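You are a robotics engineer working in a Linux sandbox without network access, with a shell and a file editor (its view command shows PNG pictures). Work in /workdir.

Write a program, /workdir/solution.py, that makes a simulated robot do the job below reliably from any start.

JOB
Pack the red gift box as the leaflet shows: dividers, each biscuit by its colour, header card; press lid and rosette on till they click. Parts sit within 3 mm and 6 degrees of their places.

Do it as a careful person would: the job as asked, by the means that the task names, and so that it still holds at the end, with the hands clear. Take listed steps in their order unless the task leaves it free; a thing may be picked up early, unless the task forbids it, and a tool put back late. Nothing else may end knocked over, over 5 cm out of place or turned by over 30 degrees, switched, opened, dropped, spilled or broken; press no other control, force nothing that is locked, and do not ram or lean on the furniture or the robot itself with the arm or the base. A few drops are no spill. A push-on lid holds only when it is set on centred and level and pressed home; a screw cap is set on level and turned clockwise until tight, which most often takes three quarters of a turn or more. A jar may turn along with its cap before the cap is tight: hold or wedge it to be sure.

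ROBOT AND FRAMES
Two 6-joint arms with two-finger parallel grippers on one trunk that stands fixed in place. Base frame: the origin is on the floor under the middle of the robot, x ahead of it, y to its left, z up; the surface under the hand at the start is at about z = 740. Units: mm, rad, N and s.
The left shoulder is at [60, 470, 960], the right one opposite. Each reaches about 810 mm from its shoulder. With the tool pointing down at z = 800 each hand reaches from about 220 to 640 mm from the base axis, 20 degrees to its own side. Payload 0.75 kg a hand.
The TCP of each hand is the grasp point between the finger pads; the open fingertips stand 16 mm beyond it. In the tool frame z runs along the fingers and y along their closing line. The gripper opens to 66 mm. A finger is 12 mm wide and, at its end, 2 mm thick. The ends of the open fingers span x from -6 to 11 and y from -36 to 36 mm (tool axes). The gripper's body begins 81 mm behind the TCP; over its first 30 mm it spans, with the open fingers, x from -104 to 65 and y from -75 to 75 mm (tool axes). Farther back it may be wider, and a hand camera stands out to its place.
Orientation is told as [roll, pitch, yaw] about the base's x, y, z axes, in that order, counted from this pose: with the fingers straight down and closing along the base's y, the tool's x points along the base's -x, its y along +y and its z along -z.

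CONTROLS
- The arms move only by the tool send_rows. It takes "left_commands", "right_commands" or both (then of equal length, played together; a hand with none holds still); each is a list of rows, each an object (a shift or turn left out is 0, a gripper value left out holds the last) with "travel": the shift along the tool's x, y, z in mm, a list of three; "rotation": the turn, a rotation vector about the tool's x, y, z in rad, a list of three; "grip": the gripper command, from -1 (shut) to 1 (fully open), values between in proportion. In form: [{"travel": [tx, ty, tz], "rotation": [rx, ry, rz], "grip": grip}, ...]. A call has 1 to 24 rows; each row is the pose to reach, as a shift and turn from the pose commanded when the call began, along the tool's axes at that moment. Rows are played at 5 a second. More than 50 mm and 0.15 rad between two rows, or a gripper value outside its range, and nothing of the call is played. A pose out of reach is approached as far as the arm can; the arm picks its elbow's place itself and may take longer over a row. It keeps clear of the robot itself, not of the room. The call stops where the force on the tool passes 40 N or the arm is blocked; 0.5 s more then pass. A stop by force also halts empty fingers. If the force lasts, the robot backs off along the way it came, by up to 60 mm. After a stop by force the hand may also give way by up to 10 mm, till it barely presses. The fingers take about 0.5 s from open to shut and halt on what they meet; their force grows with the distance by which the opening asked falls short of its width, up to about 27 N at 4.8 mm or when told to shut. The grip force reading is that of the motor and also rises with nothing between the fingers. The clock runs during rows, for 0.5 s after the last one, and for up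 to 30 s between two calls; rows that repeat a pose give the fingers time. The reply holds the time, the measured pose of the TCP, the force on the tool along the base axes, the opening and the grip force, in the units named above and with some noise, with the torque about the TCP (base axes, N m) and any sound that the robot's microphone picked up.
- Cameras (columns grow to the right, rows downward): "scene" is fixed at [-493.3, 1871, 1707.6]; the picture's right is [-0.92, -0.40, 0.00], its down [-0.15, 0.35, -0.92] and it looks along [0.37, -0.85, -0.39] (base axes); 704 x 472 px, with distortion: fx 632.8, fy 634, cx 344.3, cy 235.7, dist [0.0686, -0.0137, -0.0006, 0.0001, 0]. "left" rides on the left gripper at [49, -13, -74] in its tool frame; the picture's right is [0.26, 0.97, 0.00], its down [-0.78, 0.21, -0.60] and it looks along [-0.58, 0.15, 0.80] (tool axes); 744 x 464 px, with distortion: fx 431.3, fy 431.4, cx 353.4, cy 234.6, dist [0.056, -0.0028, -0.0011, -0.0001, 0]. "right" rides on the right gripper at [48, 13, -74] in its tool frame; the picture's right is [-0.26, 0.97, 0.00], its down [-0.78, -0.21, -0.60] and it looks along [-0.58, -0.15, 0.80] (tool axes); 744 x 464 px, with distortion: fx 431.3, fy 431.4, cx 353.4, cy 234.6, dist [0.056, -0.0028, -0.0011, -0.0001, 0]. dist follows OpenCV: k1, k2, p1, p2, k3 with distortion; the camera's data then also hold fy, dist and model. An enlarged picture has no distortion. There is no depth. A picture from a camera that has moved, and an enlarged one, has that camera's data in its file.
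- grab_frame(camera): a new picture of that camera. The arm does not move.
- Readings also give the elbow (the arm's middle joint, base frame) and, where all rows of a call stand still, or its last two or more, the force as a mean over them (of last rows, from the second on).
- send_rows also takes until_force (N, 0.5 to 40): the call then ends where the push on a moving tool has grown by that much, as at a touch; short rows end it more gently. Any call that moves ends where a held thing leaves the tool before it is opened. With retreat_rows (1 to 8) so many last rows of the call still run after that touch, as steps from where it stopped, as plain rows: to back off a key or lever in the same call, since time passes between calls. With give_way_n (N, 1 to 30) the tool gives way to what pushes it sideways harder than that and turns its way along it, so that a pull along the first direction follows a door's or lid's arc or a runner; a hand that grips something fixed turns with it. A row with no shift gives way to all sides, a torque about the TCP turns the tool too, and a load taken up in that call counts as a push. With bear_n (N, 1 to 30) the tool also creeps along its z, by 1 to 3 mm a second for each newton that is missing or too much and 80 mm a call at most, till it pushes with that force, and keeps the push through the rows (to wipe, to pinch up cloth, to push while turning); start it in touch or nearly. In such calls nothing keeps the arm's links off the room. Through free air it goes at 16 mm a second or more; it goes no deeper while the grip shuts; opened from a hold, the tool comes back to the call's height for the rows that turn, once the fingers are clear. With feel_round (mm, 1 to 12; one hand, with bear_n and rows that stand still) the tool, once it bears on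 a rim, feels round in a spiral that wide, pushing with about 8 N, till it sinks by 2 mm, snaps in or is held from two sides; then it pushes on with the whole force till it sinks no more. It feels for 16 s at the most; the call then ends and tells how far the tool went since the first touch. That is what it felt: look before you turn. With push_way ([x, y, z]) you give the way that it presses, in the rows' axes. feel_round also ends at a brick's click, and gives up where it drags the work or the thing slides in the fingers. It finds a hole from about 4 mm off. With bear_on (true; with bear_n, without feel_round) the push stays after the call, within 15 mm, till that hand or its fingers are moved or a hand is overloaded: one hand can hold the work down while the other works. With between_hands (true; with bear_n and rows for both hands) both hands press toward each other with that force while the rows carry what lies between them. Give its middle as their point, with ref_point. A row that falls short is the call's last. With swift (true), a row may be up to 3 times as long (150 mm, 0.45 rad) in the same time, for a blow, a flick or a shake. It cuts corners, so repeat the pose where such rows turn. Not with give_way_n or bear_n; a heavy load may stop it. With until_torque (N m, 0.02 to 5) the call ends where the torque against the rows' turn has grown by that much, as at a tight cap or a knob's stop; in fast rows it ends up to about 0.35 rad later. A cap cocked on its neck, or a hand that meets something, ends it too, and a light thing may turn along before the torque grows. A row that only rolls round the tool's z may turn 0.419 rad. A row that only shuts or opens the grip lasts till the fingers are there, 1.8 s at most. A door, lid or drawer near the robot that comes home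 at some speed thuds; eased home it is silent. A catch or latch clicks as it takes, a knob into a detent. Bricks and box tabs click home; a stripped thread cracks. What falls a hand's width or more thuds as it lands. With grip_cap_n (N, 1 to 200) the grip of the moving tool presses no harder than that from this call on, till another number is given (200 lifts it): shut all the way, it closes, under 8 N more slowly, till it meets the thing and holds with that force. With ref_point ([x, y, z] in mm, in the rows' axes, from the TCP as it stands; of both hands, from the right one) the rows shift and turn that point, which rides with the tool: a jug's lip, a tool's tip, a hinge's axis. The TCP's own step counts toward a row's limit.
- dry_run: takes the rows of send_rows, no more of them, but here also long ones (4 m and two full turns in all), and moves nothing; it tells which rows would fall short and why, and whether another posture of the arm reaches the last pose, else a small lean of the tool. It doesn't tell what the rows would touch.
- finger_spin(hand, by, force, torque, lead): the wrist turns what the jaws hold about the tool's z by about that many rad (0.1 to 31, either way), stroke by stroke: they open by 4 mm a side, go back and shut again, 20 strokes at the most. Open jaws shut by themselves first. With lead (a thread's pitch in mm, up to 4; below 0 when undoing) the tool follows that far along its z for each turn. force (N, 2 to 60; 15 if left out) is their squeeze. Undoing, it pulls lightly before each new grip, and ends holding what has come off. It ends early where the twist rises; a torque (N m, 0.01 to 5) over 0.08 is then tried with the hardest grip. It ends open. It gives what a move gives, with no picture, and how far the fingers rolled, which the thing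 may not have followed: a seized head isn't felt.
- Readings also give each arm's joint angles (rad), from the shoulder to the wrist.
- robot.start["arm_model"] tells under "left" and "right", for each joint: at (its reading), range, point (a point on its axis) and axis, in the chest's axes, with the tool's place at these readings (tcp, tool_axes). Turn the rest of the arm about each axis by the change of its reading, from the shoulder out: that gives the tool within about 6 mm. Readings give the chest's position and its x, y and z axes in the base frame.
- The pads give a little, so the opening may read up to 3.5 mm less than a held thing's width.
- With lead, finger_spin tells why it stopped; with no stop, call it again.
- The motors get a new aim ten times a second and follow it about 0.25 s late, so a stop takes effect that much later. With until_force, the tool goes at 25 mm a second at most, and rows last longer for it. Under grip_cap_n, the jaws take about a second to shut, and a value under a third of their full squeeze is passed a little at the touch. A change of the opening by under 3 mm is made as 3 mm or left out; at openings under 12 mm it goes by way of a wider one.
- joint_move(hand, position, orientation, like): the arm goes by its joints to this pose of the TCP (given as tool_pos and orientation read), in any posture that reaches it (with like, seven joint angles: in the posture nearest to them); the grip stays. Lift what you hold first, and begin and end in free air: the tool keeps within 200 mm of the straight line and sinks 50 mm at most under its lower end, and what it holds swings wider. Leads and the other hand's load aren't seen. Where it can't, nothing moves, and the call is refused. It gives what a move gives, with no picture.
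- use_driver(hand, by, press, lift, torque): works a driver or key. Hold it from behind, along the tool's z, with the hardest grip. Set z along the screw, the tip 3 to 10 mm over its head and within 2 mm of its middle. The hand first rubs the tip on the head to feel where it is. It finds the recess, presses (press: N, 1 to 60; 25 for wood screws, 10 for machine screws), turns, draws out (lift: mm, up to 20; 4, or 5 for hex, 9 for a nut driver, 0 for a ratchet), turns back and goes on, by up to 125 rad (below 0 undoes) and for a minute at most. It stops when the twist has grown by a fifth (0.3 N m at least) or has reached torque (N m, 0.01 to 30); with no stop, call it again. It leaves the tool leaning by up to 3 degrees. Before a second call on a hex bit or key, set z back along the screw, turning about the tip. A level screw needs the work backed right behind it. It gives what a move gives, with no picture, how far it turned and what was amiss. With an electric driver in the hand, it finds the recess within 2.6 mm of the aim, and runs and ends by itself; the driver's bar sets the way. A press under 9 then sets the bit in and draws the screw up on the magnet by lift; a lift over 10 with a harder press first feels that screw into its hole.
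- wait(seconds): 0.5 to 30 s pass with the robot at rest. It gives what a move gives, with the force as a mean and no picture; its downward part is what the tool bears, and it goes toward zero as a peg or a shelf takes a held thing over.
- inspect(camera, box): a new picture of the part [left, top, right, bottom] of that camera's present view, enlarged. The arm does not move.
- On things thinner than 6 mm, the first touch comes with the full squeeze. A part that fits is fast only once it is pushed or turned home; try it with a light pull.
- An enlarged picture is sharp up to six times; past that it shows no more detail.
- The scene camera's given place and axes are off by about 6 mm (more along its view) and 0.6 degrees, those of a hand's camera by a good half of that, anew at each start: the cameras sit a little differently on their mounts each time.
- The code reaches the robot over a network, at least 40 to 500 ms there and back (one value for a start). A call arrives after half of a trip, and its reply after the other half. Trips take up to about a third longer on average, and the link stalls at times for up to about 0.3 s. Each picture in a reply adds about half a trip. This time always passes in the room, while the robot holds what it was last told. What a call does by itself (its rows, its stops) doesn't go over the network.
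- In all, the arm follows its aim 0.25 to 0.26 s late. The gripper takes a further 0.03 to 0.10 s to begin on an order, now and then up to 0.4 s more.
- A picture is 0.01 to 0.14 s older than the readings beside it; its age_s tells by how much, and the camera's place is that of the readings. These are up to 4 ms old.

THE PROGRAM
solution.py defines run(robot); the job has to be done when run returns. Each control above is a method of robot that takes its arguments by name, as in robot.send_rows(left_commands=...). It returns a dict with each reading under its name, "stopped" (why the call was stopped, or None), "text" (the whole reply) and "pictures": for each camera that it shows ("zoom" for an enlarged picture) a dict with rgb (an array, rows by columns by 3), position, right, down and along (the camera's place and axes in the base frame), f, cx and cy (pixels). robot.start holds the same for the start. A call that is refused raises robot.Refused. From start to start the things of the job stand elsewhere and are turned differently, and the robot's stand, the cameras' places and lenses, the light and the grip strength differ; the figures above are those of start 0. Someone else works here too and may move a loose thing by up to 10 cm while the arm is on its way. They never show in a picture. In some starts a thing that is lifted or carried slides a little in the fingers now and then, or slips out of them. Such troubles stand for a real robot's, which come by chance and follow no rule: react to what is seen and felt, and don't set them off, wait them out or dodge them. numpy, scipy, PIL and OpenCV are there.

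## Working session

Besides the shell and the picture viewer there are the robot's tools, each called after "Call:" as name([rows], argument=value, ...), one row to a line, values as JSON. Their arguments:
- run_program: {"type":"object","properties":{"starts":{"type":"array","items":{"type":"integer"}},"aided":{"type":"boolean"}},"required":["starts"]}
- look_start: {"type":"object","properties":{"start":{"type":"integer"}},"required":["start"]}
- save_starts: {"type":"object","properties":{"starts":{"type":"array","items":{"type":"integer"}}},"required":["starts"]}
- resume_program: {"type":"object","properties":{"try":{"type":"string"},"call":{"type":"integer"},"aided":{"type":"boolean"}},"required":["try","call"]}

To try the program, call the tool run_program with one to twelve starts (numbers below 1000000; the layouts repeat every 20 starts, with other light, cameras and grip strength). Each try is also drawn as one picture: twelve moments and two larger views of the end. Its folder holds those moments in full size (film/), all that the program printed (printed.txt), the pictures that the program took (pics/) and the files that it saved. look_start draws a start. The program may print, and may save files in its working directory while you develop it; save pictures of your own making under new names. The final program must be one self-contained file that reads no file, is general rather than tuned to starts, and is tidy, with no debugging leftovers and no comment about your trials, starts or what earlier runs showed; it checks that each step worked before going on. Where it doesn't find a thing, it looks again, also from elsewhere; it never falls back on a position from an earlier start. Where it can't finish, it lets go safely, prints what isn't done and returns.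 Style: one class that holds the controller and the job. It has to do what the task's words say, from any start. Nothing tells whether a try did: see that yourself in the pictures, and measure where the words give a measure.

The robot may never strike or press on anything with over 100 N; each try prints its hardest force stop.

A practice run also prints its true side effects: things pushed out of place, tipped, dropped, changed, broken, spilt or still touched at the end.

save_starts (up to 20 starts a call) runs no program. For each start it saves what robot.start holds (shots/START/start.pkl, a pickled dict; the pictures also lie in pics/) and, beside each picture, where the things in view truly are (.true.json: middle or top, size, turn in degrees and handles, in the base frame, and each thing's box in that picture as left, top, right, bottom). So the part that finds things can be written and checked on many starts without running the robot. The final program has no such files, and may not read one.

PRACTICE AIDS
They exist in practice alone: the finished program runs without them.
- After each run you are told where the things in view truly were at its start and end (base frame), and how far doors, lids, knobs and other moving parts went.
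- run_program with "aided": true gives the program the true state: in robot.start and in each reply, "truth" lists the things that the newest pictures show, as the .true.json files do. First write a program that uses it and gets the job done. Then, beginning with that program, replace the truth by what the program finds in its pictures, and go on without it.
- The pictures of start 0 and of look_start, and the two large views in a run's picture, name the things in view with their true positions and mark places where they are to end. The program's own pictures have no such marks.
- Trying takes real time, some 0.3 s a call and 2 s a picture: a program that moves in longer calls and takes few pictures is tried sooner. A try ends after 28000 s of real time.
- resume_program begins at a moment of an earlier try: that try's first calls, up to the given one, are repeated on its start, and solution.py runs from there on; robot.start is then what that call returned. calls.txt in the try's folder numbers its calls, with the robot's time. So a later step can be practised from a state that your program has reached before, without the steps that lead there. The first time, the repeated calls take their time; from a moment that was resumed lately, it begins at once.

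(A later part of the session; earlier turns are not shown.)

```bash
cd /workdir; cat src/job1.py
```

```text
# ---------------------------------------------------------------- the controller and the job

ARM_DOUBT = np.r_[0.015, 0.008, 0.01, 0.04, 0.04, 0.04, 8, 8, 4, 2.5, 2.5, 5, [0.005] * 3]
FLEX = np.r_[[0.7] * 3, [0.0025] * 3]
READING = np.r_[[0.25] * 3, [0.0007] * 3]
BOX_STATE, THING_STATE = slice(42, 45), slice(45, 51)
TIPS = pose((4.0, 0.0, 16.0))
FULL_OPENING = 66.0
HOVER = 45.0
LIFTS = (30, 0), (30, 20), (60, 0), (60, 30), (100, 0), (100, 50), (60, 100), (150, 80), (120, 200), (200, 200)
SURVEY = (-145, 60, 0), (-165, 230, 0), (-100, 320, 0.6), (-165, 400, 0), (-85, 520, 0), (95, 470, 0), (75, 240, 0)
SLIPS = sorted((np.array([along, 0, out, 0, pitch, 0]) for along in (0, 14, -14, 28, -28) for out in (0, 8)
                for pitch in (0, 0.15, -0.15, 0.3, -0.3)), key=lambda slip: np.abs(slip) @ (1, 0, 2, 0, 90, 0))[1:]
PIVOTS = [np.array([0, 0, 0, 0, pitch, 0]) for pitch in (0.07, -0.07, 0.15, -0.15)]
CORNERS = np.array(list(itertools.product((1, -1), repeat=3)))
EASY, RELAY = 3.2, 1.0


def in_air(frame):
    return frame[2, 3] > TABLE + 90


def cheapest(plans):
    return min(filter(None, plans), key=lambda plan: plan.cost, default=None)


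class GiftBoxPacker:
    """Packs the gift box. Poses are true ones in the base frame, unless they are called read."""

    def __init__(self, robot):
        self.robot = robot
        self.left, self.right = self.arms = make_arm(robot.start, "left", 0), make_arm(robot.start, "right", 21)
        self.state = np.zeros(51)
        self.doubt = np.diag(np.r_[ARM_DOUBT, FLEX, ARM_DOUBT, FLEX, 25, 25, 0.08, np.ones(6)] ** 2)
        self.box_guess = self.leaflet = self.focus = None
        self.steps, self.things, self.album, self.failures, self.lost = leaflet_steps(), [], [], [], []
        self.surveys = self.clicks = 0
        self.take(robot.start)

    # ------------------------------------------------------------ readings and belief

    def take(self, reply):
        """Notes a reply's readings. What was known of an arm's flex fades as the arm moves on."""
        for arm in self.arms:
            joints = backward(arm, read_pose(reply, arm.name))
            moved = 0.0 if arm.joints is None else np.sum(np.abs(joints - arm.joints))
            if moved > 0.004:
                kept = np.exp(-moved)
                self.state[arm.flex] *= kept
                self.doubt[arm.flex] *= kept
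                self.doubt[:, arm.flex] *= kept
                self.doubt[arm.flex, arm.flex] += np.diag((1 - kept ** 2) * FLEX ** 2 + READING ** 2)
            arm.joints, arm.gap, arm.load = joints, reply[arm.name + "_finger_gap"], reply[arm.name + "_ft_force"][2]
        sounds = reply.get("text", "").partition("heard:")[2]
        self.clicks += "snap" in sounds or "click" in sounds
        return reply

    def other(self, arm):
        return self.left if arm is self.right else self.right

    def tool(self, arm, joints=None, state=None):
        joints = arm.joints if joints is None else joints
        state = self.state if state is None else state
        return shifted(forward(arm, joints + state[arm.offsets]), state[arm.shift]) @ twist(state[arm.flex])

    def mount(self, arm, state=None):
        return arm.mount @ twist((self.state if state is None else state)[arm.mounting])

    def box(self, state=None):
        x, y, yaw = (self.state if state is None else state)[BOX_STATE]
        return self.box_guess @ pose((x, y, 0), about(Z, yaw))

    def joints_for(self, arm, tool, spare=0.0):
        """The readings at which the tool truly has this pose, spare rad or more within the joints' limits; or None."""
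        read = shifted(tool @ inverse(twist(self.state[arm.flex])), -self.state[arm.shift])
        joints = backward(arm, read, WRIST_REACH - 100 * spare)
        if joints is None:
            return None
        joints = joints - self.state[arm.offsets]
        within = np.all(np.abs(joints - arm.limits.mean(1)) < np.ptp(arm.limits, axis=1) / 2 - 0.01 - spare)
        return joints if within and joints[4] > 0.12 + spare and abs(joints[3]) < 2.1 - spare else None

    # ------------------------------------------------------------ moving

    def synchronise(self, arm):
        """Makes the commanded pose known, by commanding one outright. For free air only."""
        aim = forward(arm, arm.joints + sag(arm, arm.joints))
        angles = Rotation.from_matrix(aim[:3, :3] @ DOWN).as_euler("xyz")
        self.take(self.robot.joint_move(hand=arm.name, position=aim[:3, 3].tolist(), orientation=angles.tolist()))
        arm.aim, arm.stopped = aim, False

    def send(self, arm, rows, **options):
        """Tells whether the rows all ran. Where they did not, the commanded pose is known only roughly."""
        reply = self.take(self.robot.send_rows(**{arm.name + "_commands": rows}, **options))
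        halted = reply["stopped"] or "out of reach" in reply["text"]
        if halted:
            arm.aim, arm.stopped = forward(arm, arm.joints + sag(arm, arm.joints)), True
        return not halted

    def play(self, arm, commands):
        """Sends joint commands as rows. Tells whether they all ran."""
        aims = [arm.aim]
        for aim in (forward(arm, command) for command in commands):
            last, step = aims[-1], difference(aim, aims[-1])
            count = int(max(np.linalg.norm(step[:3]) / 48, np.linalg.norm(step[3:]) / 0.14)) + 1
            aims += [blend(last, aim, (i + 1) / count) for i in range(count)]
        for first in range(1, len(aims), 24):
            batch = aims[first:first + 24]
            steps = [inverse(arm.aim) @ aim for aim in batch]
            rows = [{"travel": step[:3, 3].tolist(), "rotation": turn_vector(step).tolist()} for step in steps]
            if not self.send(arm, rows):
                return False
            arm.aim = batch[-1]
        return True

    def follow(self, arm, waypoints, pace=30.0, free=True):
        """Moves through joint angles, pace mm a row. Each command leads its joint by the joint's friction."""
        path = [arm.joints]
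        for goal in waypoints:
            change = jacobian(arm, (path[-1] + goal) / 2) @ (goal - path[-1])
            count = max(1.1 * np.linalg.norm(change[:3]) / pace, 1.15 * np.linalg.norm(change[3:]) / 0.11,
                        np.max(np.abs(goal - path[-1])) / 0.11)
            path += list(np.linspace(path[-1], goal, int(count) + 2)[1:])
        if len(path) > 2:
            path.insert(-1, 0.2 * path[-2] + 0.8 * path[-1])
        commands, way, since = [], np.zeros(6), path[0].copy()
        for before, joints in zip(path, path[1:]):
            now = np.where(np.abs(joints - before) > 1e-4, np.sign(joints - before), way)
            since, way = np.where(now != way, before, since), now
            run = np.abs(joints - since)
            lead = np.where(way > 0, *arm.lead) * np.where(run < 5e-4, 0, 0.8 + 0.2 * np.minimum(run / 0.01, 1))
            commands.append(joints + sag(arm, joints) + lead)
        goal = path[-1]
        if not self.play(arm, commands + [commands[-1]] * 2 + [goal + sag(arm, goal) + arm.lead.mean(0)]):
            return False
        if free:
            change = np.clip(0.3 * (goal - arm.joints), -0.002, 0.002) * (run > 0.002)
            arm.lead += change * np.array([way > 0, way < 0])
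        return True

    def slide(self, arm, goal, pace=15.0, free=True, rocking=()):
        """Moves the tool along a straight line. On the way the wrist may rock the fingertips to and fro by these shifts."""
        start = self.tool(arm)
        count = int(np.linalg.norm(difference(goal, start) * (1, 1, 1, 150, 150, 150)) / pace) + 1
        tools = [blend(start, goal, (i + 1) / count) for i in range(count)]
        wrist = pose(-arm.hand * Z)
        swings = [wrist @ pose(axes=turn(way * np.cross(Z, shift @ goal[:3, :3]) / arm.hand)) @ inverse(wrist)
                  for shift in rocking for way in (1, -1)]
        if swings:
            tools = [tool @ swing for tool, swing in zip(tools + [goal] * len(swings), itertools.cycle(swings))
                     for _ in range(2)] + [goal]
        path = [self.joints_for(arm, tool) for tool in tools]
        if path[-1] is None:
            raise RuntimeError(f"the {arm.name} arm cannot reach along its way")
        return self.follow(arm, [joints for joints in path if joints is not None], 15.0 if swings else 1.2 * pace, free)

    def settle(self, arm, goal, side=0.5, height=1.5, yaw=0.004, tilt=0.015, free=True):
        """Corrects the tool's pose till it is within these bounds. Joints that stick are spared, or else pushed harder."""
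        bounds, lag = np.array([side, side, height, tilt, tilt, yaw]), np.zeros(6)
        for _ in range(7):
            error = difference(goal, self.tool(arm)) / bounds
            if np.max(np.abs(error)) < 1:
                return True
            slopes = jacobian(arm, arm.joints) / bounds[:, None]
            for used in ([0, 3, 4, 5], [0, 1, 3, 4, 5], [0, 1, 2, 3, 4, 5]):
                step, part = np.zeros(6), slopes[:, used]
                step[used] = np.linalg.solve(part.T @ part + np.eye(len(used)) / 0.04 ** 2, part.T @ error)
                if np.max(np.abs(error - slopes @ step)) < 0.6:
                    break
            aim = arm.joints + step + STICKING * np.clip(lag, -0.006, 0.006) * (lag * step > 0)
            if not self.follow(arm, [aim], 10.0, free):
                return False
            lag = (aim - arm.joints) * (step != 0)
        return np.max(np.abs(difference(goal, self.tool(arm)) / bounds)) < 2

    def withdraw(self, arm, height=HOVER):
        """Takes the hand straight up, also from a touch after which its commanded pose is not known."""
        if not arm.stopped:
            goal = shifted(self.tool(arm), height * Z)
            if self.joints_for(arm, goal) is not None and self.slide(arm, goal, 10.0, free=False):
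                return
        rows = [{"travel": (rise * self.tool(arm)[2, :3]).tolist()} for rise in np.linspace(0, height + 8, 7)[1:]]
        self.send(arm, rows)
        self.synchronise(arm)

    def set_opening(self, arm, gap, **options):
        rows = [{"grip": float(np.clip(2 * gap / FULL_OPENING - 1, -1, 1))}]
        if not self.send(arm, rows, **options):
            self.send(arm, rows, **options)

    def open_wide(self, arm):
        if arm.gap < FULL_OPENING - 3:
            self.set_opening(arm, FULL_OPENING, grip_cap_n=200)

    # ------------------------------------------------------------ keeping clear

    def walls(self):
        """Blocks round the box's walls and its pocket for the card."""
        box, (half_x, half_y), wall, height = self.box(), BOX.half, BOX.wall / 2, BOX.height
        return [*(block(box, (wall, half_y, height), (side * (half_x - wall), 0, 0)) for side in (1, -1)),
                *(block(box, (half_x, wall, height), (0, side * (half_y - wall), 0)) for side in (1, -1)),
                block(box, (9, 41, BOX.pocket_top), (half_x + 9, 0, 0))]

    def obstacles(self, without=None):
        """Blocks round the table and all that is known to stand on it."""
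        blocks = [block(pose(), (2000, 2000, 100), (0, 0, TABLE - 100))]
        blocks += [block(arm.base, (75, 75, 100), (0, 0, -50)) for arm in self.arms]
        blocks.append(block(self.left.base, (215, 620, 30), (-80, -470, -155)))
        if self.box_guess is not None:
            blocks += self.walls()
            if self.leaflet is None:
                blocks.append(block(self.box() @ pose((105, 0, 0), about(Y, LEAFLET.lean)), (60, 340, 200), (60, 0, 150)))
            else:
                blocks.append(block(self.leaflet, (60, LEAFLET.half_width + 8, 200), (57, 0, 150)))
        for thing in self.things:
            if thing is not without:
                frame, half = self.where(thing), thing.kind.half
                blocks += [block(frame, (*half[:2], 4), (0, 0, -4)), block(frame, (9, 9, KNOB))] if thing.kind is LID \
                    else [block(frame, half)]
        return blocks

    def body(self, arm):
        """Points on the hand and on what it holds, in the tool's frame."""
        if arm.held is None:
            return hand_points(arm.gap)
        x, y, z = arm.held.kind.half
        rim = [wire((x, y, level), (x, -y, level), (-x, -y, level), (-x, y, level), (x, y, level)) for level in (z, -z)]
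        return np.vstack([hand_points(arm.gap), carry(TIPS @ arm.held.pose, np.vstack(rim))])

    def apart(self, arm, joints, body, others=None):
        """How much room the other arm leaves at these joint angles, where it is or at the others."""
        other = self.other(arm)
        theirs = arm_points(other, other.joints if others is None else others)
        return min(cdist(arm_points(arm, joints), theirs).min() - 70,
                   cdist(carry(self.tool(arm, joints), body), theirs).min() - 35)

    def room(self, arm, joints, body, blocks):
        return min(self.apart(arm, joints, body), clearance(carry(self.tool(arm, joints), body), blocks))

    def route(self, arm, goal):
        """Joint angles to pass on the way to the goal, so that the hand keeps clear; or None."""
        body, blocks = self.body(arm), [*self.obstacles(arm.held), block(pose(), (2000, 2000, 15), (0, 0, TABLE))]
        ends = [arm.joints, goal]
        rooms = [room - 0.3 * abs(room) - 2 for room in (self.room(arm, joints, body, blocks) for joints in ends)]
        places = [self.tool(arm, joints)[:3, 3] for joints in ends]

        @functools.cache
        def clear(first, second, margin):
            first, second = np.array(first), np.array(second)
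            for joints in np.linspace(first, second, int(np.max(np.abs(second - first) * (1, 1, 1, .4, .4, .25)) / 0.03) + 2):
                place = self.tool(arm, joints)[:3, 3]
                needed = min(room + (margin - 10) / 75 * np.linalg.norm(place - end) for room, end in zip(rooms, places))
                if self.room(arm, joints, body, blocks) < min(margin, needed):
                    return False
            return True

        def lifted(joints):
            tool = self.tool(arm, joints)
            inward = unit((arm.base[:3, 3] - tool[:3, 3]) * (1, 1, 0))
            vias = (self.joints_for(arm, shifted(tool, rise * Z + back * inward), SPARE / 2) for rise, back in LIFTS)
            return [(0, tuple(joints)), *((np.hypot(*lift), tuple(via)) for lift, via in zip(LIFTS, vias) if via is not None)]

        pairs = sorted(itertools.product(*map(lifted, ends)), key=lambda pair: pair[0][0] + pair[1][0])
        for margin, ((_, first), (_, last)) in itertools.product((25.0, 12.0), pairs):
            way = list(dict.fromkeys([tuple(arm.joints), first, last, tuple(goal)]))
            if all(clear(*leg, margin) for leg in zip(way, way[1:])):
                return np.array(way[1:] or way)
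        return None

    def go(self, arm, tool):
        """Takes the tool to a pose through free air."""
        if arm.stopped:
            self.synchronise(arm)
        goal = self.joints_for(arm, tool)
        if goal is None:
            raise RuntimeError(f"the {arm.name} arm cannot reach its goal")
        way = self.route(arm, goal) if self.apart(arm, goal, self.body(arm)) > 10 else None
        if way is None:
            self.park(self.other(arm))
            way = self.route(arm, goal)
        if way is None:
            raise RuntimeError(f"the {arm.name} arm finds no clear way")
        arm.parked = False
        if not self.follow(arm, way, 25.0 if arm.held else 32.0):
            raise RuntimeError(f"the {arm.name} arm met something on its way")

    def park(self, arm):
        if not arm.parked:
            arm.parked = True
            self.go(arm, pose((340, arm.side * 420, TABLE + 220), hand_axes(0.0)))
            arm.parked = True

    # ------------------------------------------------------------ looking

    def snap(self, arm, points=None):
        """A picture of the hand's camera; with points, enlarged on them."""
        height, width = arm.lens.rgb.shape[:2]
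        frame = np.array([0, 0, width, height])
        if points is not None:
            pixels = project(arm.lens, carry(inverse(self.tool(arm) @ self.mount(arm)), points))
            low, high = (np.clip(bound, 0, frame[2:]) for bound in (pixels.min(0), pixels.max(0)))
            size = frame[2:] * np.clip(np.max((high - low + 30) / frame[2:]), 0.3, 1.0)
            corner = np.clip((low + high - size) / 2, 0, frame[2:] - size)
            frame = np.r_[corner, corner + size]
        reply = self.robot.inspect(camera=arm.name, box=[int(value) for value in frame])
        fingers = [carry(inverse(self.mount(arm)), (FINGER + arm.gap / 2 * Y) * (1, side, 1)) for side in (1, -1)]
        view = make_view(reply["pictures"]["zoom"], arm.balance, fingers)
        view.arm, view.joints, view.gap = arm, arm.joints, arm.gap
        view.camera = self.tool(arm) @ self.mount(arm)
        return view

    def camera(self, view, state=None):
        return self.tool(view.arm, view.joints, state) @ self.mount(view.arm, state)

    def vantage(self, arm, target, distance, azimuth, slant, aside=0.45, alone=False):
        """A tool pose whose camera sees the target about this far away, towards this azimuth and this far off the vertical.

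        The target appears aside of the fingers' direction by that angle. An arm that looks alone sends the other away.
        """
        body, blocks = self.body(arm), self.obstacles(arm.held)
        eye = self.mount(arm)[:3, 3]
        options = itertools.product((0, 0.25, -0.25, 0.5, -0.5, 0.9, -0.9, 1.4, -1.4), (0, 0.15, -0.15, 0.3, -0.3, 0.5, 0.7),
                                    (1, 1.15, 1.35, 1.6))
        for swing, lean, scale in sorted(options, key=lambda o: o[0] ** 2 + 4 * o[1] ** 2 + 3 * (o[2] - 1) ** 2):
            axes = hand_axes(azimuth + swing, slant + lean - aside)
            ahead = eye * (1, 0, 1) + scale * distance * np.array([-np.sin(aside), 0, np.cos(aside)])
            tool = pose(target - axes @ ahead, axes)
            joints = self.joints_for(arm, tool, 1.5 * SPARE)
            sight_line = np.linspace(carry(tool, eye), target, 16)[:-5]
            if joints is not None and (alone or self.apart(arm, joints, body) > 30) \
                    and clearance(carry(tool, body), blocks) > 30 and clearance(sight_line, blocks) > 20:
                return tool
        return None

    def bearing(self, arm, place):
        offset = np.asarray(place)[:2] - arm.base[:2, 3]
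        return np.arctan2(offset[1], offset[0])

    def loosen_box(self):
        """The box has some play between its blocks, so a touch may move it."""
        self.doubt[BOX_STATE, BOX_STATE] += np.diag(np.square((1.0, 1.0, 0.006)))

    def adopt(self, result):
        self.state, self.doubt = result.values, result.doubt
        thing, change = self.focus, twist(self.state[THING_STATE])
        if thing is not None:
            thing.pose = change @ thing.pose if thing.arm else thing.pose @ change
        self.state[THING_STATE] = 0

    # ------------------------------------------------------------ calibration

    def calibrate_camera(self, arm):
        """Finds the camera's place on the hand from the fingers, and its colour cast from the table."""
        views = []
        for gap in (36.0, FULL_OPENING):
            self.set_opening(arm, gap)
            views.append(self.snap(arm))
        result = fit(lambda state: [(view, finger_outline(view.gap), inverse(self.mount(arm, state))) for view in views],
                     self.state, self.doubt, (12, 8, 5, 3, 1.5, 0.7))
        if result.hits[:, 0].min() < 45:
            return False
        self.adopt(result)
        self.doubt[arm.mounting, arm.mounting] += np.diag(np.r_[[0.15] * 3, [0.002] * 3] ** 2)
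        arm.balance = arm.balance * white_balance(views[-1].rgb)
        return True

    def sight_box(self, view, reaches):
        """Corrects the belief by the box's outline in a picture. Tells whether it was seen."""
        result = fit(lambda state: [(view, box_outline, inverse(self.camera(view, state)) @ self.box(state))],
                     self.state, self.doubt, reaches)
        seen = result.hits[0, 0] > max(50, 0.45 * result.expected[0, 0]) and result.strain < 60
        if seen:
            self.adopt(result)
            view.camera = self.camera(view)
        return seen

    def find_box(self):
        """Looks where the first pictures show most red, then from place to place, till the box's outline fits."""
        views = [make_view(picture) for picture in self.robot.start["pictures"].values()]
        for view in views:
            view.camera = view.read
        arm = self.right
        for place in (spot_box(views)[0][:2, 3], (450, -100), (450, 100), (450, -300), (600, 0), (300, 0)):
            for _ in range(2):
                tool = self.vantage(arm, np.r_[place, TABLE + 30], 340, 0.4, 0.5)
                if tool is None:
                    break
                self.go(arm, tool)
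                view = self.snap(arm)
                self.box_guess, score = spot_box([view])
                if score > 0.45 and self.sight_box(view, (20, 12, 8, 4, 2, 1)):
                    return
                place, self.box_guess = self.box_guess[:2, 3], None
                if score < 0.1:
                    break
        raise RuntimeError("the box was not found")

    def calibrate_arm(self, arm):
        """Finds the errors of the arm's readings by looking at the box from several sides."""
        middle = carry(self.box(), (0, 0, 30))
        seen = 0
        for swing, slant, distance in ((0, 0.5, 320), (0.9, 0.4, 270), (-0.9, 0.4, 270), (-0.4, 0.9, 260), (0.4, 0.3, 220),
                                       (0.4, 0.8, 300), (-0.5, 0.5, 320), (0, 0.6, 260)):
            tool = self.vantage(arm, middle, distance, self.bearing(arm, middle) - arm.side * swing, slant)
            if tool is not None:
                self.go(arm, tool)
                view = self.snap(arm)
                self.album.append(view)
                seen += self.sight_box(view, (25, 16, 10, 6, 3, 1.5, 1) if seen < 3 else (8, 4, 2, 1))
            if seen == 5:
                return
        if seen < 3:
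            raise RuntimeError(f"the {arm.name} arm could not be calibrated")

    def prepare(self):
        for arm in self.arms:
            self.synchronise(arm)
        for arm in self.arms:
            self.park(arm)
            for yaw in (0.6, -0.6, 1.2, None):
                if self.calibrate_camera(arm):
                    break
                if yaw is None:
                    raise RuntimeError(f"the {arm.name} camera does not show its fingers")
                self.go(arm, pose((380, arm.side * 300, TABLE + 200), hand_axes(yaw, -0.2)))
        self.find_box()
        for arm in (self.right, self.left):
            self.calibrate_arm(arm)
            arm.balance = arm.balance * white_balance(np.vstack([view.rgb for view in self.album if view.arm is arm]))
            self.park(arm)
        for view in self.album:
            view.camera = self.camera(view)
        self.leaflet = spot_leaflet(self.album, self.box())
```

```bash
cd /workdir; cat src/job2.py src/job4.py src/job5.py
```

```text
    # ------------------------------------------------------------ finding the parts

    def where(self, thing, state=None):
        """A thing's pose. That of a held one is kept relative to the fingertips, that of a packed one to the box."""
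        state = self.state if state is None else state
        change = twist(state[THING_STATE]) if thing is self.focus else np.eye(4)
        if thing.arm:
            return self.tool(thing.arm, state=state) @ TIPS @ change @ thing.pose
        return (self.box(state) if thing.packed else np.eye(4)) @ thing.pose @ change

    def attend(self, thing, spread):
        """Takes a thing's pose into the belief, with this doubt about it."""
        self.focus = thing
        self.doubt[THING_STATE] = self.doubt[:, THING_STATE] = 0
        self.doubt[THING_STATE, THING_STATE] = np.diag(np.square(spread))

    def attend_held(self, thing, share=1.0):
        """Attends to a part that hangs freely in the fingers: they centre it, and lay a flat one into their plane."""
        normal = thing.pose[:3, 0]
        align = turn(np.cross(normal, Y) * np.sign(normal[1]) * (thing.kind in FLAT))
        thing.pose = pose(thing.pose[:3, 3] * (1, 0, 1), align @ thing.pose[:3, :3])
        self.attend(thing, np.multiply(thing.kind.gripped, (share, 1, share, 1, share, 1)))

    def outline(self, thing):
        """A thing's outline, without what walls and dividers hide and without yellow before yellow."""
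        frame, walls = self.where(thing), self.walls()
        dividers = [block(self.where(other), np.add(other.kind.half, 2.0)) for other in self.things
                    if other is not thing and other.kind in DIVIDERS]

        def visible(eye):
            edges = thing.kind.outline(thing, eye)
            rays = carry(frame, eye), carry(frame, np.vstack([edge.points for edge in edges]))
            hidden = crossed(*rays, walls, -3.0) | crossed(*rays, dividers, 200.0 if thing.kind in DIVIDERS else -3.0)
            for edge, part in zip(edges, np.split(hidden, np.cumsum([len(edge.points) for edge in edges]))):
                thin(edge, ~part)
            return edges
        return visible

    def sight(self, thing, views, reaches, guesses=()):
        """Corrects the belief by the outlines of a thing, the box and its fittings. Tells whether the thing was seen.

        The guesses are changes of the thing's pose that are tried where it is not seen as expected.
        """
        shown = [thing] + [other for other in self.things if other is not thing and other.packed and other.kind is not BISCUIT]

        def layout(state):
            frames = [self.where(other, state) for other in shown] + [self.box(state)]
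            cameras = [inverse(self.camera(view, state)) for view in views]
            return [(view, outline, into @ frame) for outline, frame in zip(outlines, frames) for view, into in zip(views, cameras)]

        for guess in (np.zeros(6), *guesses):
            self.state[THING_STATE] = guess
            outlines = [self.outline(other) for other in shown] + [box_outline]
            result = fit(layout, self.state, self.doubt, reaches)
            hits, expected = result.hits[:len(views)].sum(0), result.expected[:len(views)].sum(0)
            if hits[0] >= max(15, 0.45 * expected[0]) and np.all(hits >= 0.35 * expected - 1.5) and result.strain < 70:
                self.adopt(result)
                return True
        self.state[THING_STATE] = 0
        return False

    def overlook(self, arm, place, swing=0.0, aside=0.45):
        """A picture from high over a place on the table, or None."""
        self.open_wide(arm)
        tool = self.vantage(arm, np.r_[place[:2], TABLE + 20], 340, self.bearing(arm, place) + swing, aside - 0.15, aside, alone=True)
        if tool is None or self.route(arm, self.joints_for(arm, tool)) is None:
            return None
        self.go(arm, tool)
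        view = self.snap(arm)
        self.sight_box(view, (5, 2.5, 1))
        return view

    def spot(self, kind, views, area):
        """Things of a kind that lie loose in an area: on the table, but neither in the box nor on the leaflet."""
        taken = [block(self.box(), (*BOX.half, 100)), block(self.leaflet, (150, LEAFLET.half_width, 300), (140, 0, 0))]
        return [Record(kind=kind, colour=colour, pose=pose((*frame[:2, 3], TABLE + kind.rest), frame[:3, :3]),
                       arm=None, lodged=False, packed=False)
                for frame, colour in kind.spot(views, area, kind)
                if clearance(frame[:3, 3][None], taken) > 8 and frame[0, 3] > self.box()[0, 3] - WORKPLACE[0]]

    def note(self, views, area):
        """Notes the loose parts that these pictures show, in place of what was known to lie there."""
        views, found = [view for view in views if view is not None], []
        wanted = [kind for kind in KINDS if any(step.kind is kind and step.thing is None for step in self.steps)]
        kept = [thing for thing in self.things if thing.packed or thing.arm]
        loose = [thing for thing in self.things if not (thing.packed or thing.arm)]
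        for thing in [*(thing for kind in wanted if views for thing in self.spot(kind, views, area)), *loose]:
            if clearance(thing.pose[None, :3, 3], [block(other.pose, other.kind.half) for other in found]) > 12:
                found.append(thing)
        self.things, self.focus = kept + found, None

    def survey(self):
        """Looks over the whole table, each time from other sides."""
        swing, views, depth = (0.0, 0.35, -0.35, 0.7, -0.7)[self.surveys % 5], [], self.box()[0, 3]
        self.surveys += 1
        for arm in self.arms:
            self.park(self.other(arm))
            for x, y, inward in SURVEY:
                views.append(self.overlook(arm, (depth + x, arm.side * y), swing - arm.side * inward))
        self.note(views, ((depth, 0), WORKPLACE))

    def candidates(self, step):
        return [thing for thing in self.things if thing.kind is step.kind and thing.colour == step.colour
                and not any(thing is other.thing for other in self.steps)]

    def all_found(self):
        return all(len(self.candidates(step)) >= sum(other.kind is step.kind and other.colour == step.colour for other in self.steps)
                   for step in self.steps)

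    def lose(self, thing):
        """Forgets a thing that is not where it was believed to be; it will be looked for round there."""
        self.things, self.focus = [other for other in self.things if other is not thing], None
        self.lost.append(thing.pose[:2, 3])

    def search(self):
        while self.lost:
            place = self.lost.pop()
            arm = self.left if place[1] > 0 else self.right
            self.note([self.overlook(arm, place, swing) for swing in (0.7, 0.0, -0.7)], (place, (220, 220)))

    # ------------------------------------------------------------ the job

    def stopovers(self, kind):
        """Poses at which a part can go from one hand to the other: in the air for a divider, else on a bare spot."""
        if kind in FLAT:
            return [self.box() @ meeting for meeting in MEETINGS if kind in DIVIDERS]
        depth, swing = self.box()[0, 3] - 135, (0.6, 0.2, 0.9)[self.surveys % 3]
        views = [self.overlook(arm, (depth, arm.side * 60), arm.side * swing, 0.33) for arm in self.arms]
        spots = bare_spots([view for view in views if view], ((depth + 35, 0), (130, 220)), kind.half[0] + 9)
        blocks = self.obstacles()[1:]
        return [pose((*spot[:2], TABLE + kind.half[2])) for spot in spots
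                if clearance(spot[None], blocks) > kind.half[0] + 15 and clearance(spot[None] + 70 * Z, blocks) > 40]

    def easiest(self, things, target, extra=0.0):
        plan = cheapest(self.plan(thing, self.where(thing), target, self.arms) for thing in things)
        if plan:
            plan.cost += extra
        return plan

    def relay(self, things, stopover, place):
        """A plan by which one hand brings a part to the stopover, so that the other can take it to the place; or None."""
        first = self.easiest(things, stopover)
        if first is None:
            return None
        source = self.box() @ first.place
        giver = self.joints_for(first.arm, source @ first.grasp @ inverse(TIPS)) if in_air(stopover) else None
        second = self.plan(first.thing, source, self.box() @ place, [self.other(first.arm)], giver)
        if second is None:
            return None
        if in_air(stopover):
            first.meeting, first.place, first.cost = first.place, place, first.cost - first.thing.kind.offer[0][1]
        first.cost = max(first.cost, second.cost) + RELAY
        return first

    def choose(self, step):
        """The easiest plan that takes a loose part to the step's place, or on its way there; or None."""
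        things = self.candidates(step)
        things = [thing for thing in things if thing.packed and np.linalg.norm((thing.pose - step.place)[:3, 3]) < 24] or things
        plan = cheapest(self.easiest(things, self.box() @ (leaned(step.place, lean) if lean else step.place), lean and 2 + 10 * lean)
                        for lean in (0.0, *(CARD_LEANS if step.kind is CARD else ())))
        if things and (plan is None or plan.cost > EASY + (step.kind is not SHORT) * RELAY):
            relays = filter(None, (self.relay(things, stopover, step.place) for stopover in self.stopovers(step.kind)))
            plan = cheapest([plan, *itertools.islice(relays, 9)])
        return plan

    def deliver(self, plan):
        """Sets the held part at the plan's place."""
        if plan.meeting is not None:
            self.hand_over(plan)
        kind = plan.thing.kind
        setting = self.insert if kind in FLAT else self.lower if kind is BISCUIT else self.press_on
        (setting if self.in_box(self.box() @ plan.place) else self.set_down)(plan.arm, plan.place)

    def attempt(self, action, *arguments):
        """Tells whether the action went well."""
        try:
            action(*arguments)
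            return True
        except (RuntimeError, self.robot.Refused) as trouble:
            print(f"Trouble: {trouble}")
            return False

    def carry_out(self, plan):
        """Tells whether the part got to the plan's place. One that cannot be set there is put back, unless it is flat."""
        thing = plan.thing
        if self.attempt(self.pick, plan) and self.attempt(self.deliver, plan):
            return True
        for tries in range(1, 5):
            self.failures.append(plan)
            self.withdraw(plan.arm, 20.0)
            if not (thing.arm and self.attempt(self.check_grip, thing.arm)):
                return False
            if tries > 2 and thing.kind not in FLAT:
                self.set_down(thing.arm, inverse(self.box()) @ plan.source)
                return False
            if self.attempt(self.deliver, plan):
                return True
        if thing.arm:
            raise RuntimeError(f"the {thing.kind.name} could not be set down")
        return False

    def accomplish(self, step):
        for _ in range(10):
            self.search()
            plan = self.choose(step)
            if plan is None:
                self.survey()
            elif self.carry_out(plan) and np.linalg.norm((plan.place - step.place)[:3, 3]) < 15:
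                step.thing = plan.thing
                return
        raise RuntimeError(f"no {step.kind.name} could be brought to its place")

    def pack(self):
        self.prepare()
        while self.surveys < 3 and not self.all_found():
            self.survey()
        biscuits = [step for step in self.steps if step.kind is BISCUIT]
        for step in self.steps:
            self.accomplish(step)
            if step is biscuits[-1]:
                for side in (1, -1):
                    self.attempt(self.centre_biscuits, [each for each in biscuits if side * each.place[1, 3] > 0])

    def let_go(self, arm):
        """Lowers what the hand holds till it touches, and opens the fingers."""
        rows = [{"travel": (-depth * self.tool(arm)[2, :3]).tolist()} for depth in np.linspace(5, 120, 24)]
        self.send(arm, rows, until_force=4)
        arm.stopped = True
        self.release(arm, arm.held.kind.opening)
        self.withdraw(arm)

    def work(self):
        """Does the job as far as it can be done, and takes the hands clear."""
        self.attempt(self.pack)
        for arm in self.arms:
            if arm.held:
                self.attempt(self.let_go, arm)
            self.attempt(self.park, arm)
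        undone = [" ".join(filter(None, (step.colour, step.kind.name))) for step in self.steps if step.thing is None]
        print("Not done: " + ", ".join(undone) if undone else "The box is packed.")


def run(robot):
    GiftBoxPacker(robot).work()
```

```bash
cd /workdir; cat src/job3.py
```

```text
    # ------------------------------------------------------------ planning

    def effort(self, arm, tips, opening, blocks, others=None):
        """What speaks against working with the fingertips at this pose; infinite without reach or room.

        The other arm counts only where its joint angles are given.
        """
        tool, body = tips @ inverse(TIPS), hand_points(opening)
        low, high = (self.joints_for(arm, shifted(tool, rise * Z), SPARE / 2) for rise in (0, HOVER))
        if low is None or high is None:
            return np.inf
        room = clearance(carry(tool, body), blocks)
        if others is not None:
            room = min(room, *(self.apart(arm, joints, hand_points(FULL_OPENING), others) - 12 for joints in (low, high)))
        if room < 1.5:
            return np.inf
        stretch = 0.3 / (low[2] - arm.bend) ** 2 + 0.05 / (arm.limits[1, 1] - low[1])
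        tight = any(self.joints_for(arm, shifted(tool, rise * Z), SPARE) is None for rise in (0, HOVER))
        return (low[5] / 2.5) ** 2 + low[3] ** 2 + stretch + 3 * tight + 3 / room

    def plan(self, thing, source, target, arms, giver=None):
        """The easiest way for one of the arms to take a thing from one pose to another, or None.

        The giver's joint angles are those of the other arm, where that holds the thing at the source.
        """
        kind, blocks, plans = thing.kind, self.obstacles(thing), []
        packing = self.in_box(target)
        ends = ((target, kind.set if packing else kind.taken, kind.parting, 29.0 * (packing and kind is BISCUIT), None),
                (source, kind.taken, kind.opening, 0.0, giver))
        for arm, (grasp, cost) in itertools.product(arms, kind.offer if in_air(target) else kind.grasps):
            frames = []
            cost += sum(2 + 3 * (arm is failed.arm and grasp is failed.grasp) for failed in self.failures
                        if np.linalg.norm((failed.source - source)[:3, 3]) < 20)
            for frame, yaws, opening, rise, others in ends:
                options = [frame @ pose(axes=about(Z, yaw)) for yaw in yaws]
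                efforts = [self.effort(arm, shifted(option, rise * Z) @ grasp, opening, blocks, others) for option in options]
                cost += min(efforts)
                if cost == np.inf:
                    break
                frames.append(options[np.argmin(efforts)])
            else:
                plans.append(Record(cost=cost, arm=arm, thing=thing, grasp=grasp, source=frames[1], meeting=None,
                                    place=inverse(self.box()) @ frames[0]))
        return cheapest(plans)

    def in_box(self, frame):
        over = np.all(np.abs(carry(inverse(self.box()), frame[:3, 3])[:2]) < np.add(BOX.half, (20, 0)))
        return over and not in_air(frame)

    # ------------------------------------------------------------ watching a part

    def corners(self, thing, frame=None):
        return carry(self.where(thing) if frame is None else frame, CORNERS * thing.kind.half)

    def observe(self, arm, kind, frame):
        """Turns the other hand's camera on a part that will have this pose; on a face, if the part is flat."""
        other, place = self.other(arm), carry(frame, (0 if kind is LID else 25) * Z)
        facing = place - other.base[:3, 3]
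        if kind in FLAT:
            facing = frame[:3, 0] * np.sign(frame[:3, 0] @ facing)
        azimuth = np.arctan2(facing[1], facing[0]) + (0.0, 0.3, -0.3)[len(self.failures) % 3]
        tool = self.vantage(other, place, 280 if kind is LID else 220, azimuth, 0.9, 0.33)
        if tool is None:
            raise RuntimeError(f"the {other.name} hand finds no place to watch from")
        if np.max(np.abs(difference(tool, self.tool(other)) * (1, 1, 1, 200, 200, 200))) > (60 if kind is BISCUIT else 35):
            self.go(other, tool)

    def watch(self, thing, reaches, guesses=()):
        """Measures a thing at the box with both hands' cameras."""
        box = carry(self.box(), CORNERS * (*BOX.half, 0) + BOX.height * Z)
        points = np.vstack([box, self.corners(thing)])
        return self.sight(thing, [self.snap(arm, points) for arm in self.arms], reaches, guesses)

    def miss(self, thing, place):
        """Shift and turn of a thing from a place in the box's frame, in that place's axes."""
        return six_of(inverse(self.box() @ place) @ self.where(thing))

    def height(self, thing, place):
        """How far the highest corner of a thing stands over its place."""
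        return np.max(self.corners(thing)[:, 2] - self.corners(thing, self.box() @ place)[:, 2])

    # ------------------------------------------------------------ taking and setting

    def close_on(self, plan):
        """Aims the plan's hand at the part by sight, and shuts it there. Tells whether the part was seen."""
        arm, thing, kind = plan.arm, plan.thing, plan.thing.kind

        def goal(rise=0.0):
            return shifted(self.where(thing) @ plan.grasp @ inverse(TIPS), rise * Z)

        self.open_wide(arm)
        self.go(arm, goal(HOVER))
        if kind is CARD:
            self.observe(arm, kind, self.where(thing))
        self.attend_held(thing, 0.3) if thing.arm else self.attend(thing, kind.loose)
        if not self.sight(thing, [self.snap(each) for each in (self.arms if kind is CARD else [arm])], (12, 7, 3, 1.5, 1)):
            return False
        self.set_opening(arm, kind.opening)
        above = kind.half[2] - plan.grasp[2, 3] + 4
        self.slide(arm, goal(above))
        self.settle(arm, goal(above), 1.0, 2.5, 0.015)
        while True:
            self.slide(arm, goal(), 8.0)
            self.settle(arm, goal(), 0.6, 1.2, 0.008)
            self.set_opening(arm, 0.0, grip_cap_n=kind.squeeze)
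            if kind is not BISCUIT or arm.gap > BISCUIT_GAP or not self.take_lower(thing):
                return True
            self.set_opening(arm, kind.opening)

    def take_lower(self, thing):
        """Takes a biscuit to lie on the table, not on the tray. Tells whether that is news."""
        height, thing.pose[2, 3] = thing.pose[2, 3], TABLE + BISCUIT.half[2]
        return height > thing.pose[2, 3] + 2

    def hold(self, plan):
        """Notes that the plan's hand has the part."""
        arm, thing = plan.arm, plan.thing
        held = inverse(self.tool(arm) @ TIPS) @ self.where(thing)
        thing.pose, thing.arm, thing.lodged, arm.held = pose(held[:3, 3] * (1, 0, 1), plan.grasp[:3, :3].T), arm, False, thing

    def pick(self, plan):
        arm, thing = plan.arm, plan.thing
        thing.pose, thing.lodged, thing.packed = plan.source.copy(), thing.packed, False
        if thing.kind is BISCUIT and any(np.linalg.norm((failed.source - plan.source)[:3, 3]) < 20 for failed in self.failures):
            self.take_lower(thing)
        if not self.close_on(plan):
            self.lose(thing)
            raise RuntimeError(f"the {thing.kind.name} is not where it was")
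        self.hold(plan)
        self.check_grip(arm)
        self.withdraw(arm)
        self.check_grip(arm)

    def hand_over(self, plan):
        """Passes the held part to the other hand at the plan's meeting place, and makes the plan that hand's."""
        giver, taker, thing = plan.arm, self.other(plan.arm), plan.thing
        self.go(giver, self.goal(giver, plan.meeting))
        self.observe(giver, thing.kind, self.where(thing))
        self.measure_held(giver)
        self.slide(giver, self.goal(giver, plan.meeting))
        second = self.plan(thing, self.where(thing), self.box() @ plan.place, [taker], giver.joints)
        if second is None:
            raise RuntimeError(f"the {taker.name} hand cannot get at the {thing.kind.name}")
        thing.pose = inverse(self.tool(giver) @ TIPS) @ second.source
        if not (self.close_on(second) and self.grips(taker, thing.kind)):
            self.set_opening(taker, thing.kind.opening)
            self.withdraw(taker)
            raise RuntimeError(f"the {taker.name} hand has missed the {thing.kind.name}")
        self.hold(second)
        giver.held, plan.arm, plan.place, plan.meeting = None, taker, second.place, None
        self.set_opening(giver, 2 * thing.kind.opening)
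        self.slide(giver, self.tool(giver) @ pose(-60 * Z))

    def grips(self, arm, kind):
        return max(kind.width - 7, 0.5) < arm.gap < kind.width + 4

    def check_grip(self, arm):
        thing = arm.held
        if not self.grips(arm, thing.kind):
            self.release(arm, thing.kind.opening)
            self.lose(thing)
            raise RuntimeError(f"the {thing.kind.name} is not between the fingers")

    def release(self, arm, opening):
        thing = arm.held
        thing.pose, thing.arm, arm.held = self.where(thing), None, None
        self.set_opening(arm, opening)

    def goal(self, arm, place, rise=0.0):
        """The tool's pose at which the held part stands this high over a place in the box's frame."""
        return shifted(self.box() @ place @ inverse(TIPS @ arm.held.pose), rise * Z)

    def set_down(self, arm, place):
        """Sets the held part down outside the box."""
        thing = arm.held
        self.go(arm, self.goal(arm, place, HOVER))
        self.slide(arm, self.goal(arm, place, 25))
        self.settle(arm, self.goal(arm, place, 25), 1.0, 3.0, 0.01)
        self.check_grip(arm)
        self.slide(arm, self.goal(arm, place, 1.5), 8.0, free=False)
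        self.release(arm, thing.kind.opening)
        self.withdraw(arm)
        thing.pose = self.box() @ place

    def measure_held(self, arm):
        """Finds how the part lies in the fingers, also where it has slid."""
        thing = arm.held
        thing.lodged = False
        self.check_grip(arm)
        self.attend_held(thing)
        if not self.watch(thing, (10, 6, 3, 1.5, 0.8), SLIPS if thing.kind in FLAT else ()):
            raise RuntimeError(f"the {thing.kind.name} is not seen in the hand")

    def line_up(self, arm, place):
        """Brings the held part to just over the mouth that it has to enter."""
        rise = arm.held.kind.entry + 3
        self.measure_held(arm)
        self.slide(arm, self.goal(arm, place, rise), 6.0)
        self.settle(arm, self.goal(arm, place, rise), 1.0, 2.5, 0.008)
        self.attend_held(arm.held, 0.5)
        self.watch(arm.held, (4, 2, 1, 0.7))
        self.settle(arm, self.goal(arm, place, rise), 0.5, 2.5, 0.004)

    def sinks(self, arm, place, stage):
        """Lowers the held part by one stage, and once more with wider rocking if need be. Tells whether it went in."""
        thing, (rise, limit, *rocking) = arm.held, stage
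        goal, thing.lodged = self.goal(arm, place, rise), rise <= 0
        if rise > 0:
            self.settle(arm, self.goal(arm, place, self.miss(thing, place)[2]), 0.7, 3.0, 0.008, 0.04, free=False)
        for push in (1, 2):
            shifts = [(self.box() @ place)[:3, :3] @ shift * push for shift in rocking]
            if not self.slide(arm, shifted(goal, -3 * (push - 1) * Z), 1.5 if shifts else 2.5, False, shifts):
                return False
            self.loosen_box()
            self.attend(thing, (1, 0.3, 1.5, 0.006, 0.04, 0.006))
            seen = self.watch(thing, (8, 4, 2, 1), PIVOTS) or thing.lodged
            if not seen or np.any(np.abs(self.miss(thing, shifted(place, max(rise, 0) * Z))) > thing.kind.astray):
                return False
            if self.height(thing, place) < limit:
                return True
        return False

    def leave(self, arm, thing, place):
        """Takes the hand off a part that it has let go, and makes sure that the part sits in its place."""
        self.withdraw(arm)
        thing.pose, thing.packed = place, True
        self.loosen_box()
        self.open_wide(arm)
        self.attend(thing, thing.kind.seated)
        if not (self.watch(thing, (6, 3, 1.5, 0.8)) or self.examine([thing])):
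            self.lose(thing)
            raise RuntimeError(f"the {thing.kind.name} is not seen in its place")

    def examine(self, things):
        """Measures packed things from above, with one hand after the other. Lists those that were seen."""
        views, middle = [], np.mean([self.where(thing)[:3, 3] for thing in things], 0)
        for arm in self.arms:
            self.open_wide(arm)
            tool = self.vantage(arm, middle, 200 + 8 * len(things), self.bearing(arm, middle), 0.25, 0.42, alone=True)
            if tool is not None:
                self.go(arm, tool)
                views.append(self.snap(arm))
                self.sight_box(views[-1], (4, 2, 1))

        def seen(thing):
            if thing.kind is not BISCUIT:
                self.attend(thing, thing.kind.seated)
                return self.sight(thing, views, (6, 3, 1.5, 0.8))
            place = spot_hole(views, self.where(thing)[:3, 3])
            if place is not None:
                thing.pose = pose(carry(inverse(self.box()), place), thing.pose[:3, :3])
                self.attend(thing, np.multiply(BISCUIT.seated, 0.2))
                self.sight(thing, views, (1.5, 0.8))
            return place is not None
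        return [thing for thing in things if views and seen(thing)]

    def touch(self, thing, point):
        """Brings the shut fingers of the handier arm to just over a point on a thing. Gives that arm, and its pose there."""
        blocks = self.obstacles(thing)
        choice = cheapest(Record(cost=2 * cost + self.effort(arm, pose(point) @ tips, 0.0, blocks), arm=arm, tips=tips)
                          for arm in self.arms for tips, cost in TOUCHES)
        if choice.cost == np.inf:
            raise RuntimeError(f"no finger gets at the {thing.kind.name}")
        arm, tool = choice.arm, inverse(self.box()) @ pose(point) @ choice.tips @ inverse(TIPS)
        self.open_wide(arm)
        self.go(arm, shifted(self.box() @ tool, HOVER * Z))
        self.sight_box(self.snap(arm), (4, 2, 1))
        self.set_opening(arm, 0.0)
        self.slide(arm, shifted(self.box() @ tool, 4 * Z), 8.0)
        self.settle(arm, shifted(self.box() @ tool, 4 * Z), 1.0, 1.5, 0.05, 0.03)
        return arm, self.box() @ tool

    def stroke(self, thing, point, shift):
        """Lays the fingertips lightly on a point of a thing, and moves them sideways."""
        arm, tool = self.touch(thing, point)
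        load = arm.load
        for depth in np.arange(0.0, 6.0, 1.2):
            self.slide(arm, shifted(tool, -depth * Z), 2.0, free=False)
            if arm.load > load + 1.8 and difference(self.tool(arm), tool)[2] > 1 - depth:
                break
        goal = shifted(self.tool(arm), shift - 2 * Z)
        for _ in range(3):
            if np.linalg.norm(difference(goal, self.tool(arm))[:2]) > 0.8:
                self.slide(arm, goal, 1.0, free=False)
        self.withdraw(arm)
        self.loosen_box()

    def insert(self, arm, place):
        """Sets a flat part into its slot. A card that is brought in leaning is stood up once its foot is in."""
        thing, kind = arm.held, arm.held.kind
        leaning = place[2, 2] < 0.999
        self.go(arm, self.goal(arm, place, HOVER))
        self.observe(arm, kind, self.box() @ place)
        for _ in range(5):
            self.line_up(arm, place)
            if all(self.sinks(arm, place, stage) for stage in (kind.stages[:1] if leaning else kind.stages)):
                break
            self.withdraw(arm, HOVER - self.miss(thing, place)[2])
            self.loosen_box()
        else:
            raise RuntimeError(f"the {kind.name} does not go in")
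        if leaning:
            place = self.stand_up(arm, place)
        else:
            self.release(arm, kind.parting)
        self.leave(arm, thing, place)
        if self.height(thing, place) > 3 and self.examine([thing]) and self.height(thing, place) > 3:
            raise RuntimeError(f"the {kind.name} stands too high")
        thing.pose, self.focus = place, None

    def stand_up(self, arm, leaning):
        """Lets go of the leaning card and pushes it upright with the near finger, so that it slides home."""
        lean = np.arcsin(-leaning[0, 2])
        upright = leaned(leaning, -lean)
        tips = inverse(self.box()) @ self.goal(arm, upright, CARD.stages[0][0]) @ TIPS
        self.release(arm, CARD.parting)
        for more in np.arange(0, 0.5, 0.05):
            axes = about(Y, -lean - more) @ tips[:3, :3]
            goal = self.box() @ pose(tips[:3, 3] + (CARD.parting / 2 - 1) * X, axes) @ inverse(TIPS)
            if self.joints_for(arm, goal, SPARE) is not None:
                self.slide(arm, goal, 3.0, free=False)
                self.settle(arm, goal, 1.0, 3.0, 0.03, 0.03, free=False)
                break
        return upright

    def lower(self, arm, place):
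        """Lets a biscuit down into its cell as far as the fingers have room, and lets it go."""
        thing, kind = arm.held, arm.held.kind
        self.go(arm, self.goal(arm, place, HOVER))
        self.observe(arm, kind, self.box() @ place)
        self.measure_held(arm)
        fingers, blocks = hand_points(kind.parting), self.obstacles(thing)
        drop = next(rise for rise in range(40)
                    if rise == 39 or clearance(carry(self.goal(arm, place, rise - 1), fingers), blocks) > 1.5)
        self.slide(arm, self.goal(arm, place, kind.entry))
        self.settle(arm, self.goal(arm, place, kind.entry), 1.0, 3, 0.02, 0.03)
        self.attend_held(thing, 0.5)
        self.watch(thing, (4, 2, 1, 0.7))
        for _ in range(4):
            self.slide(arm, self.goal(arm, place, drop), 6.0)
            if self.settle(arm, self.goal(arm, place, drop), 0.5, 2.5, 0.03, 0.03, free=False):
                break
            self.slide(arm, self.goal(arm, place, kind.entry), 6.0)
        else:
            raise RuntimeError("the biscuit cannot be held over its place")
        self.check_grip(arm)
        self.release(arm, kind.parting)
        self.leave(arm, thing, place)

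    def centre_biscuits(self, steps):
        """Measures these steps' biscuits, and strokes each one that lies off its place towards it."""
        def shift(step):
            return (self.box() @ step.place - self.where(step.thing))[:3, 3] * (1, 1, 0)

        for _ in range(8):
            seen = [id(thing) for thing in self.examine([step.thing for step in steps])]
            steps = [step for step in steps if id(step.thing) not in seen or np.linalg.norm(shift(step)) > BISCUIT_PLAY]
            if not steps:
                return
            for step in steps:
                if id(step.thing) in seen:
                    self.attempt(self.stroke, step.thing, carry(self.where(step.thing), BISCUIT.half[2] * Z), shift(step))
                    step.thing.pose = step.place
        raise RuntimeError("a biscuit is not seen to lie in its place")

    def press(self, arm):
        """Pushes straight down, harder and harder, till something clicks."""
        clicks, arm.stopped = self.clicks, True
        for force in (14, 20, 26, 30):
            if self.clicks == clicks:
                self.send(arm, [{}] * 12, bear_n=force, push_way=(-self.tool(arm)[2, :3]).tolist())

    def press_on(self, arm, place):
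        """Sets the lid or the rosette on and presses it home; the rosette, which slides in a grip, on its top."""
        thing, kind, clicks = arm.held, arm.held.kind, self.clicks
        self.go(arm, self.goal(arm, place, HOVER))
        self.observe(arm, kind, self.box() @ place)
        self.slide(arm, self.goal(arm, place, kind.entry + 10))
        for _ in range(5):
            self.line_up(arm, place)
            sunk = all(self.sinks(arm, place, stage) for stage in kind.stages)
            if sunk and kind is LID and self.clicks == clicks:
                self.press(arm)
            if self.clicks > clicks or sunk and kind is ROSETTE:
                break
            self.withdraw(arm, kind.entry + 10)
            self.loosen_box()
        else:
            raise RuntimeError(f"the {kind.name} does not go on")
        self.release(arm, kind.parting)
        self.leave(arm, thing, place)
        for _ in range(3):
            if self.clicks == clicks:
                arm, _ = self.touch(thing, carry(self.box() @ place, (kind.half[2] + 2) * Z))
                self.press(arm)
                self.leave(arm, thing, place)
        if self.clicks == clicks:
            raise RuntimeError(f"the {kind.name} does not click home")
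        thing.pose, self.focus = place, None
```

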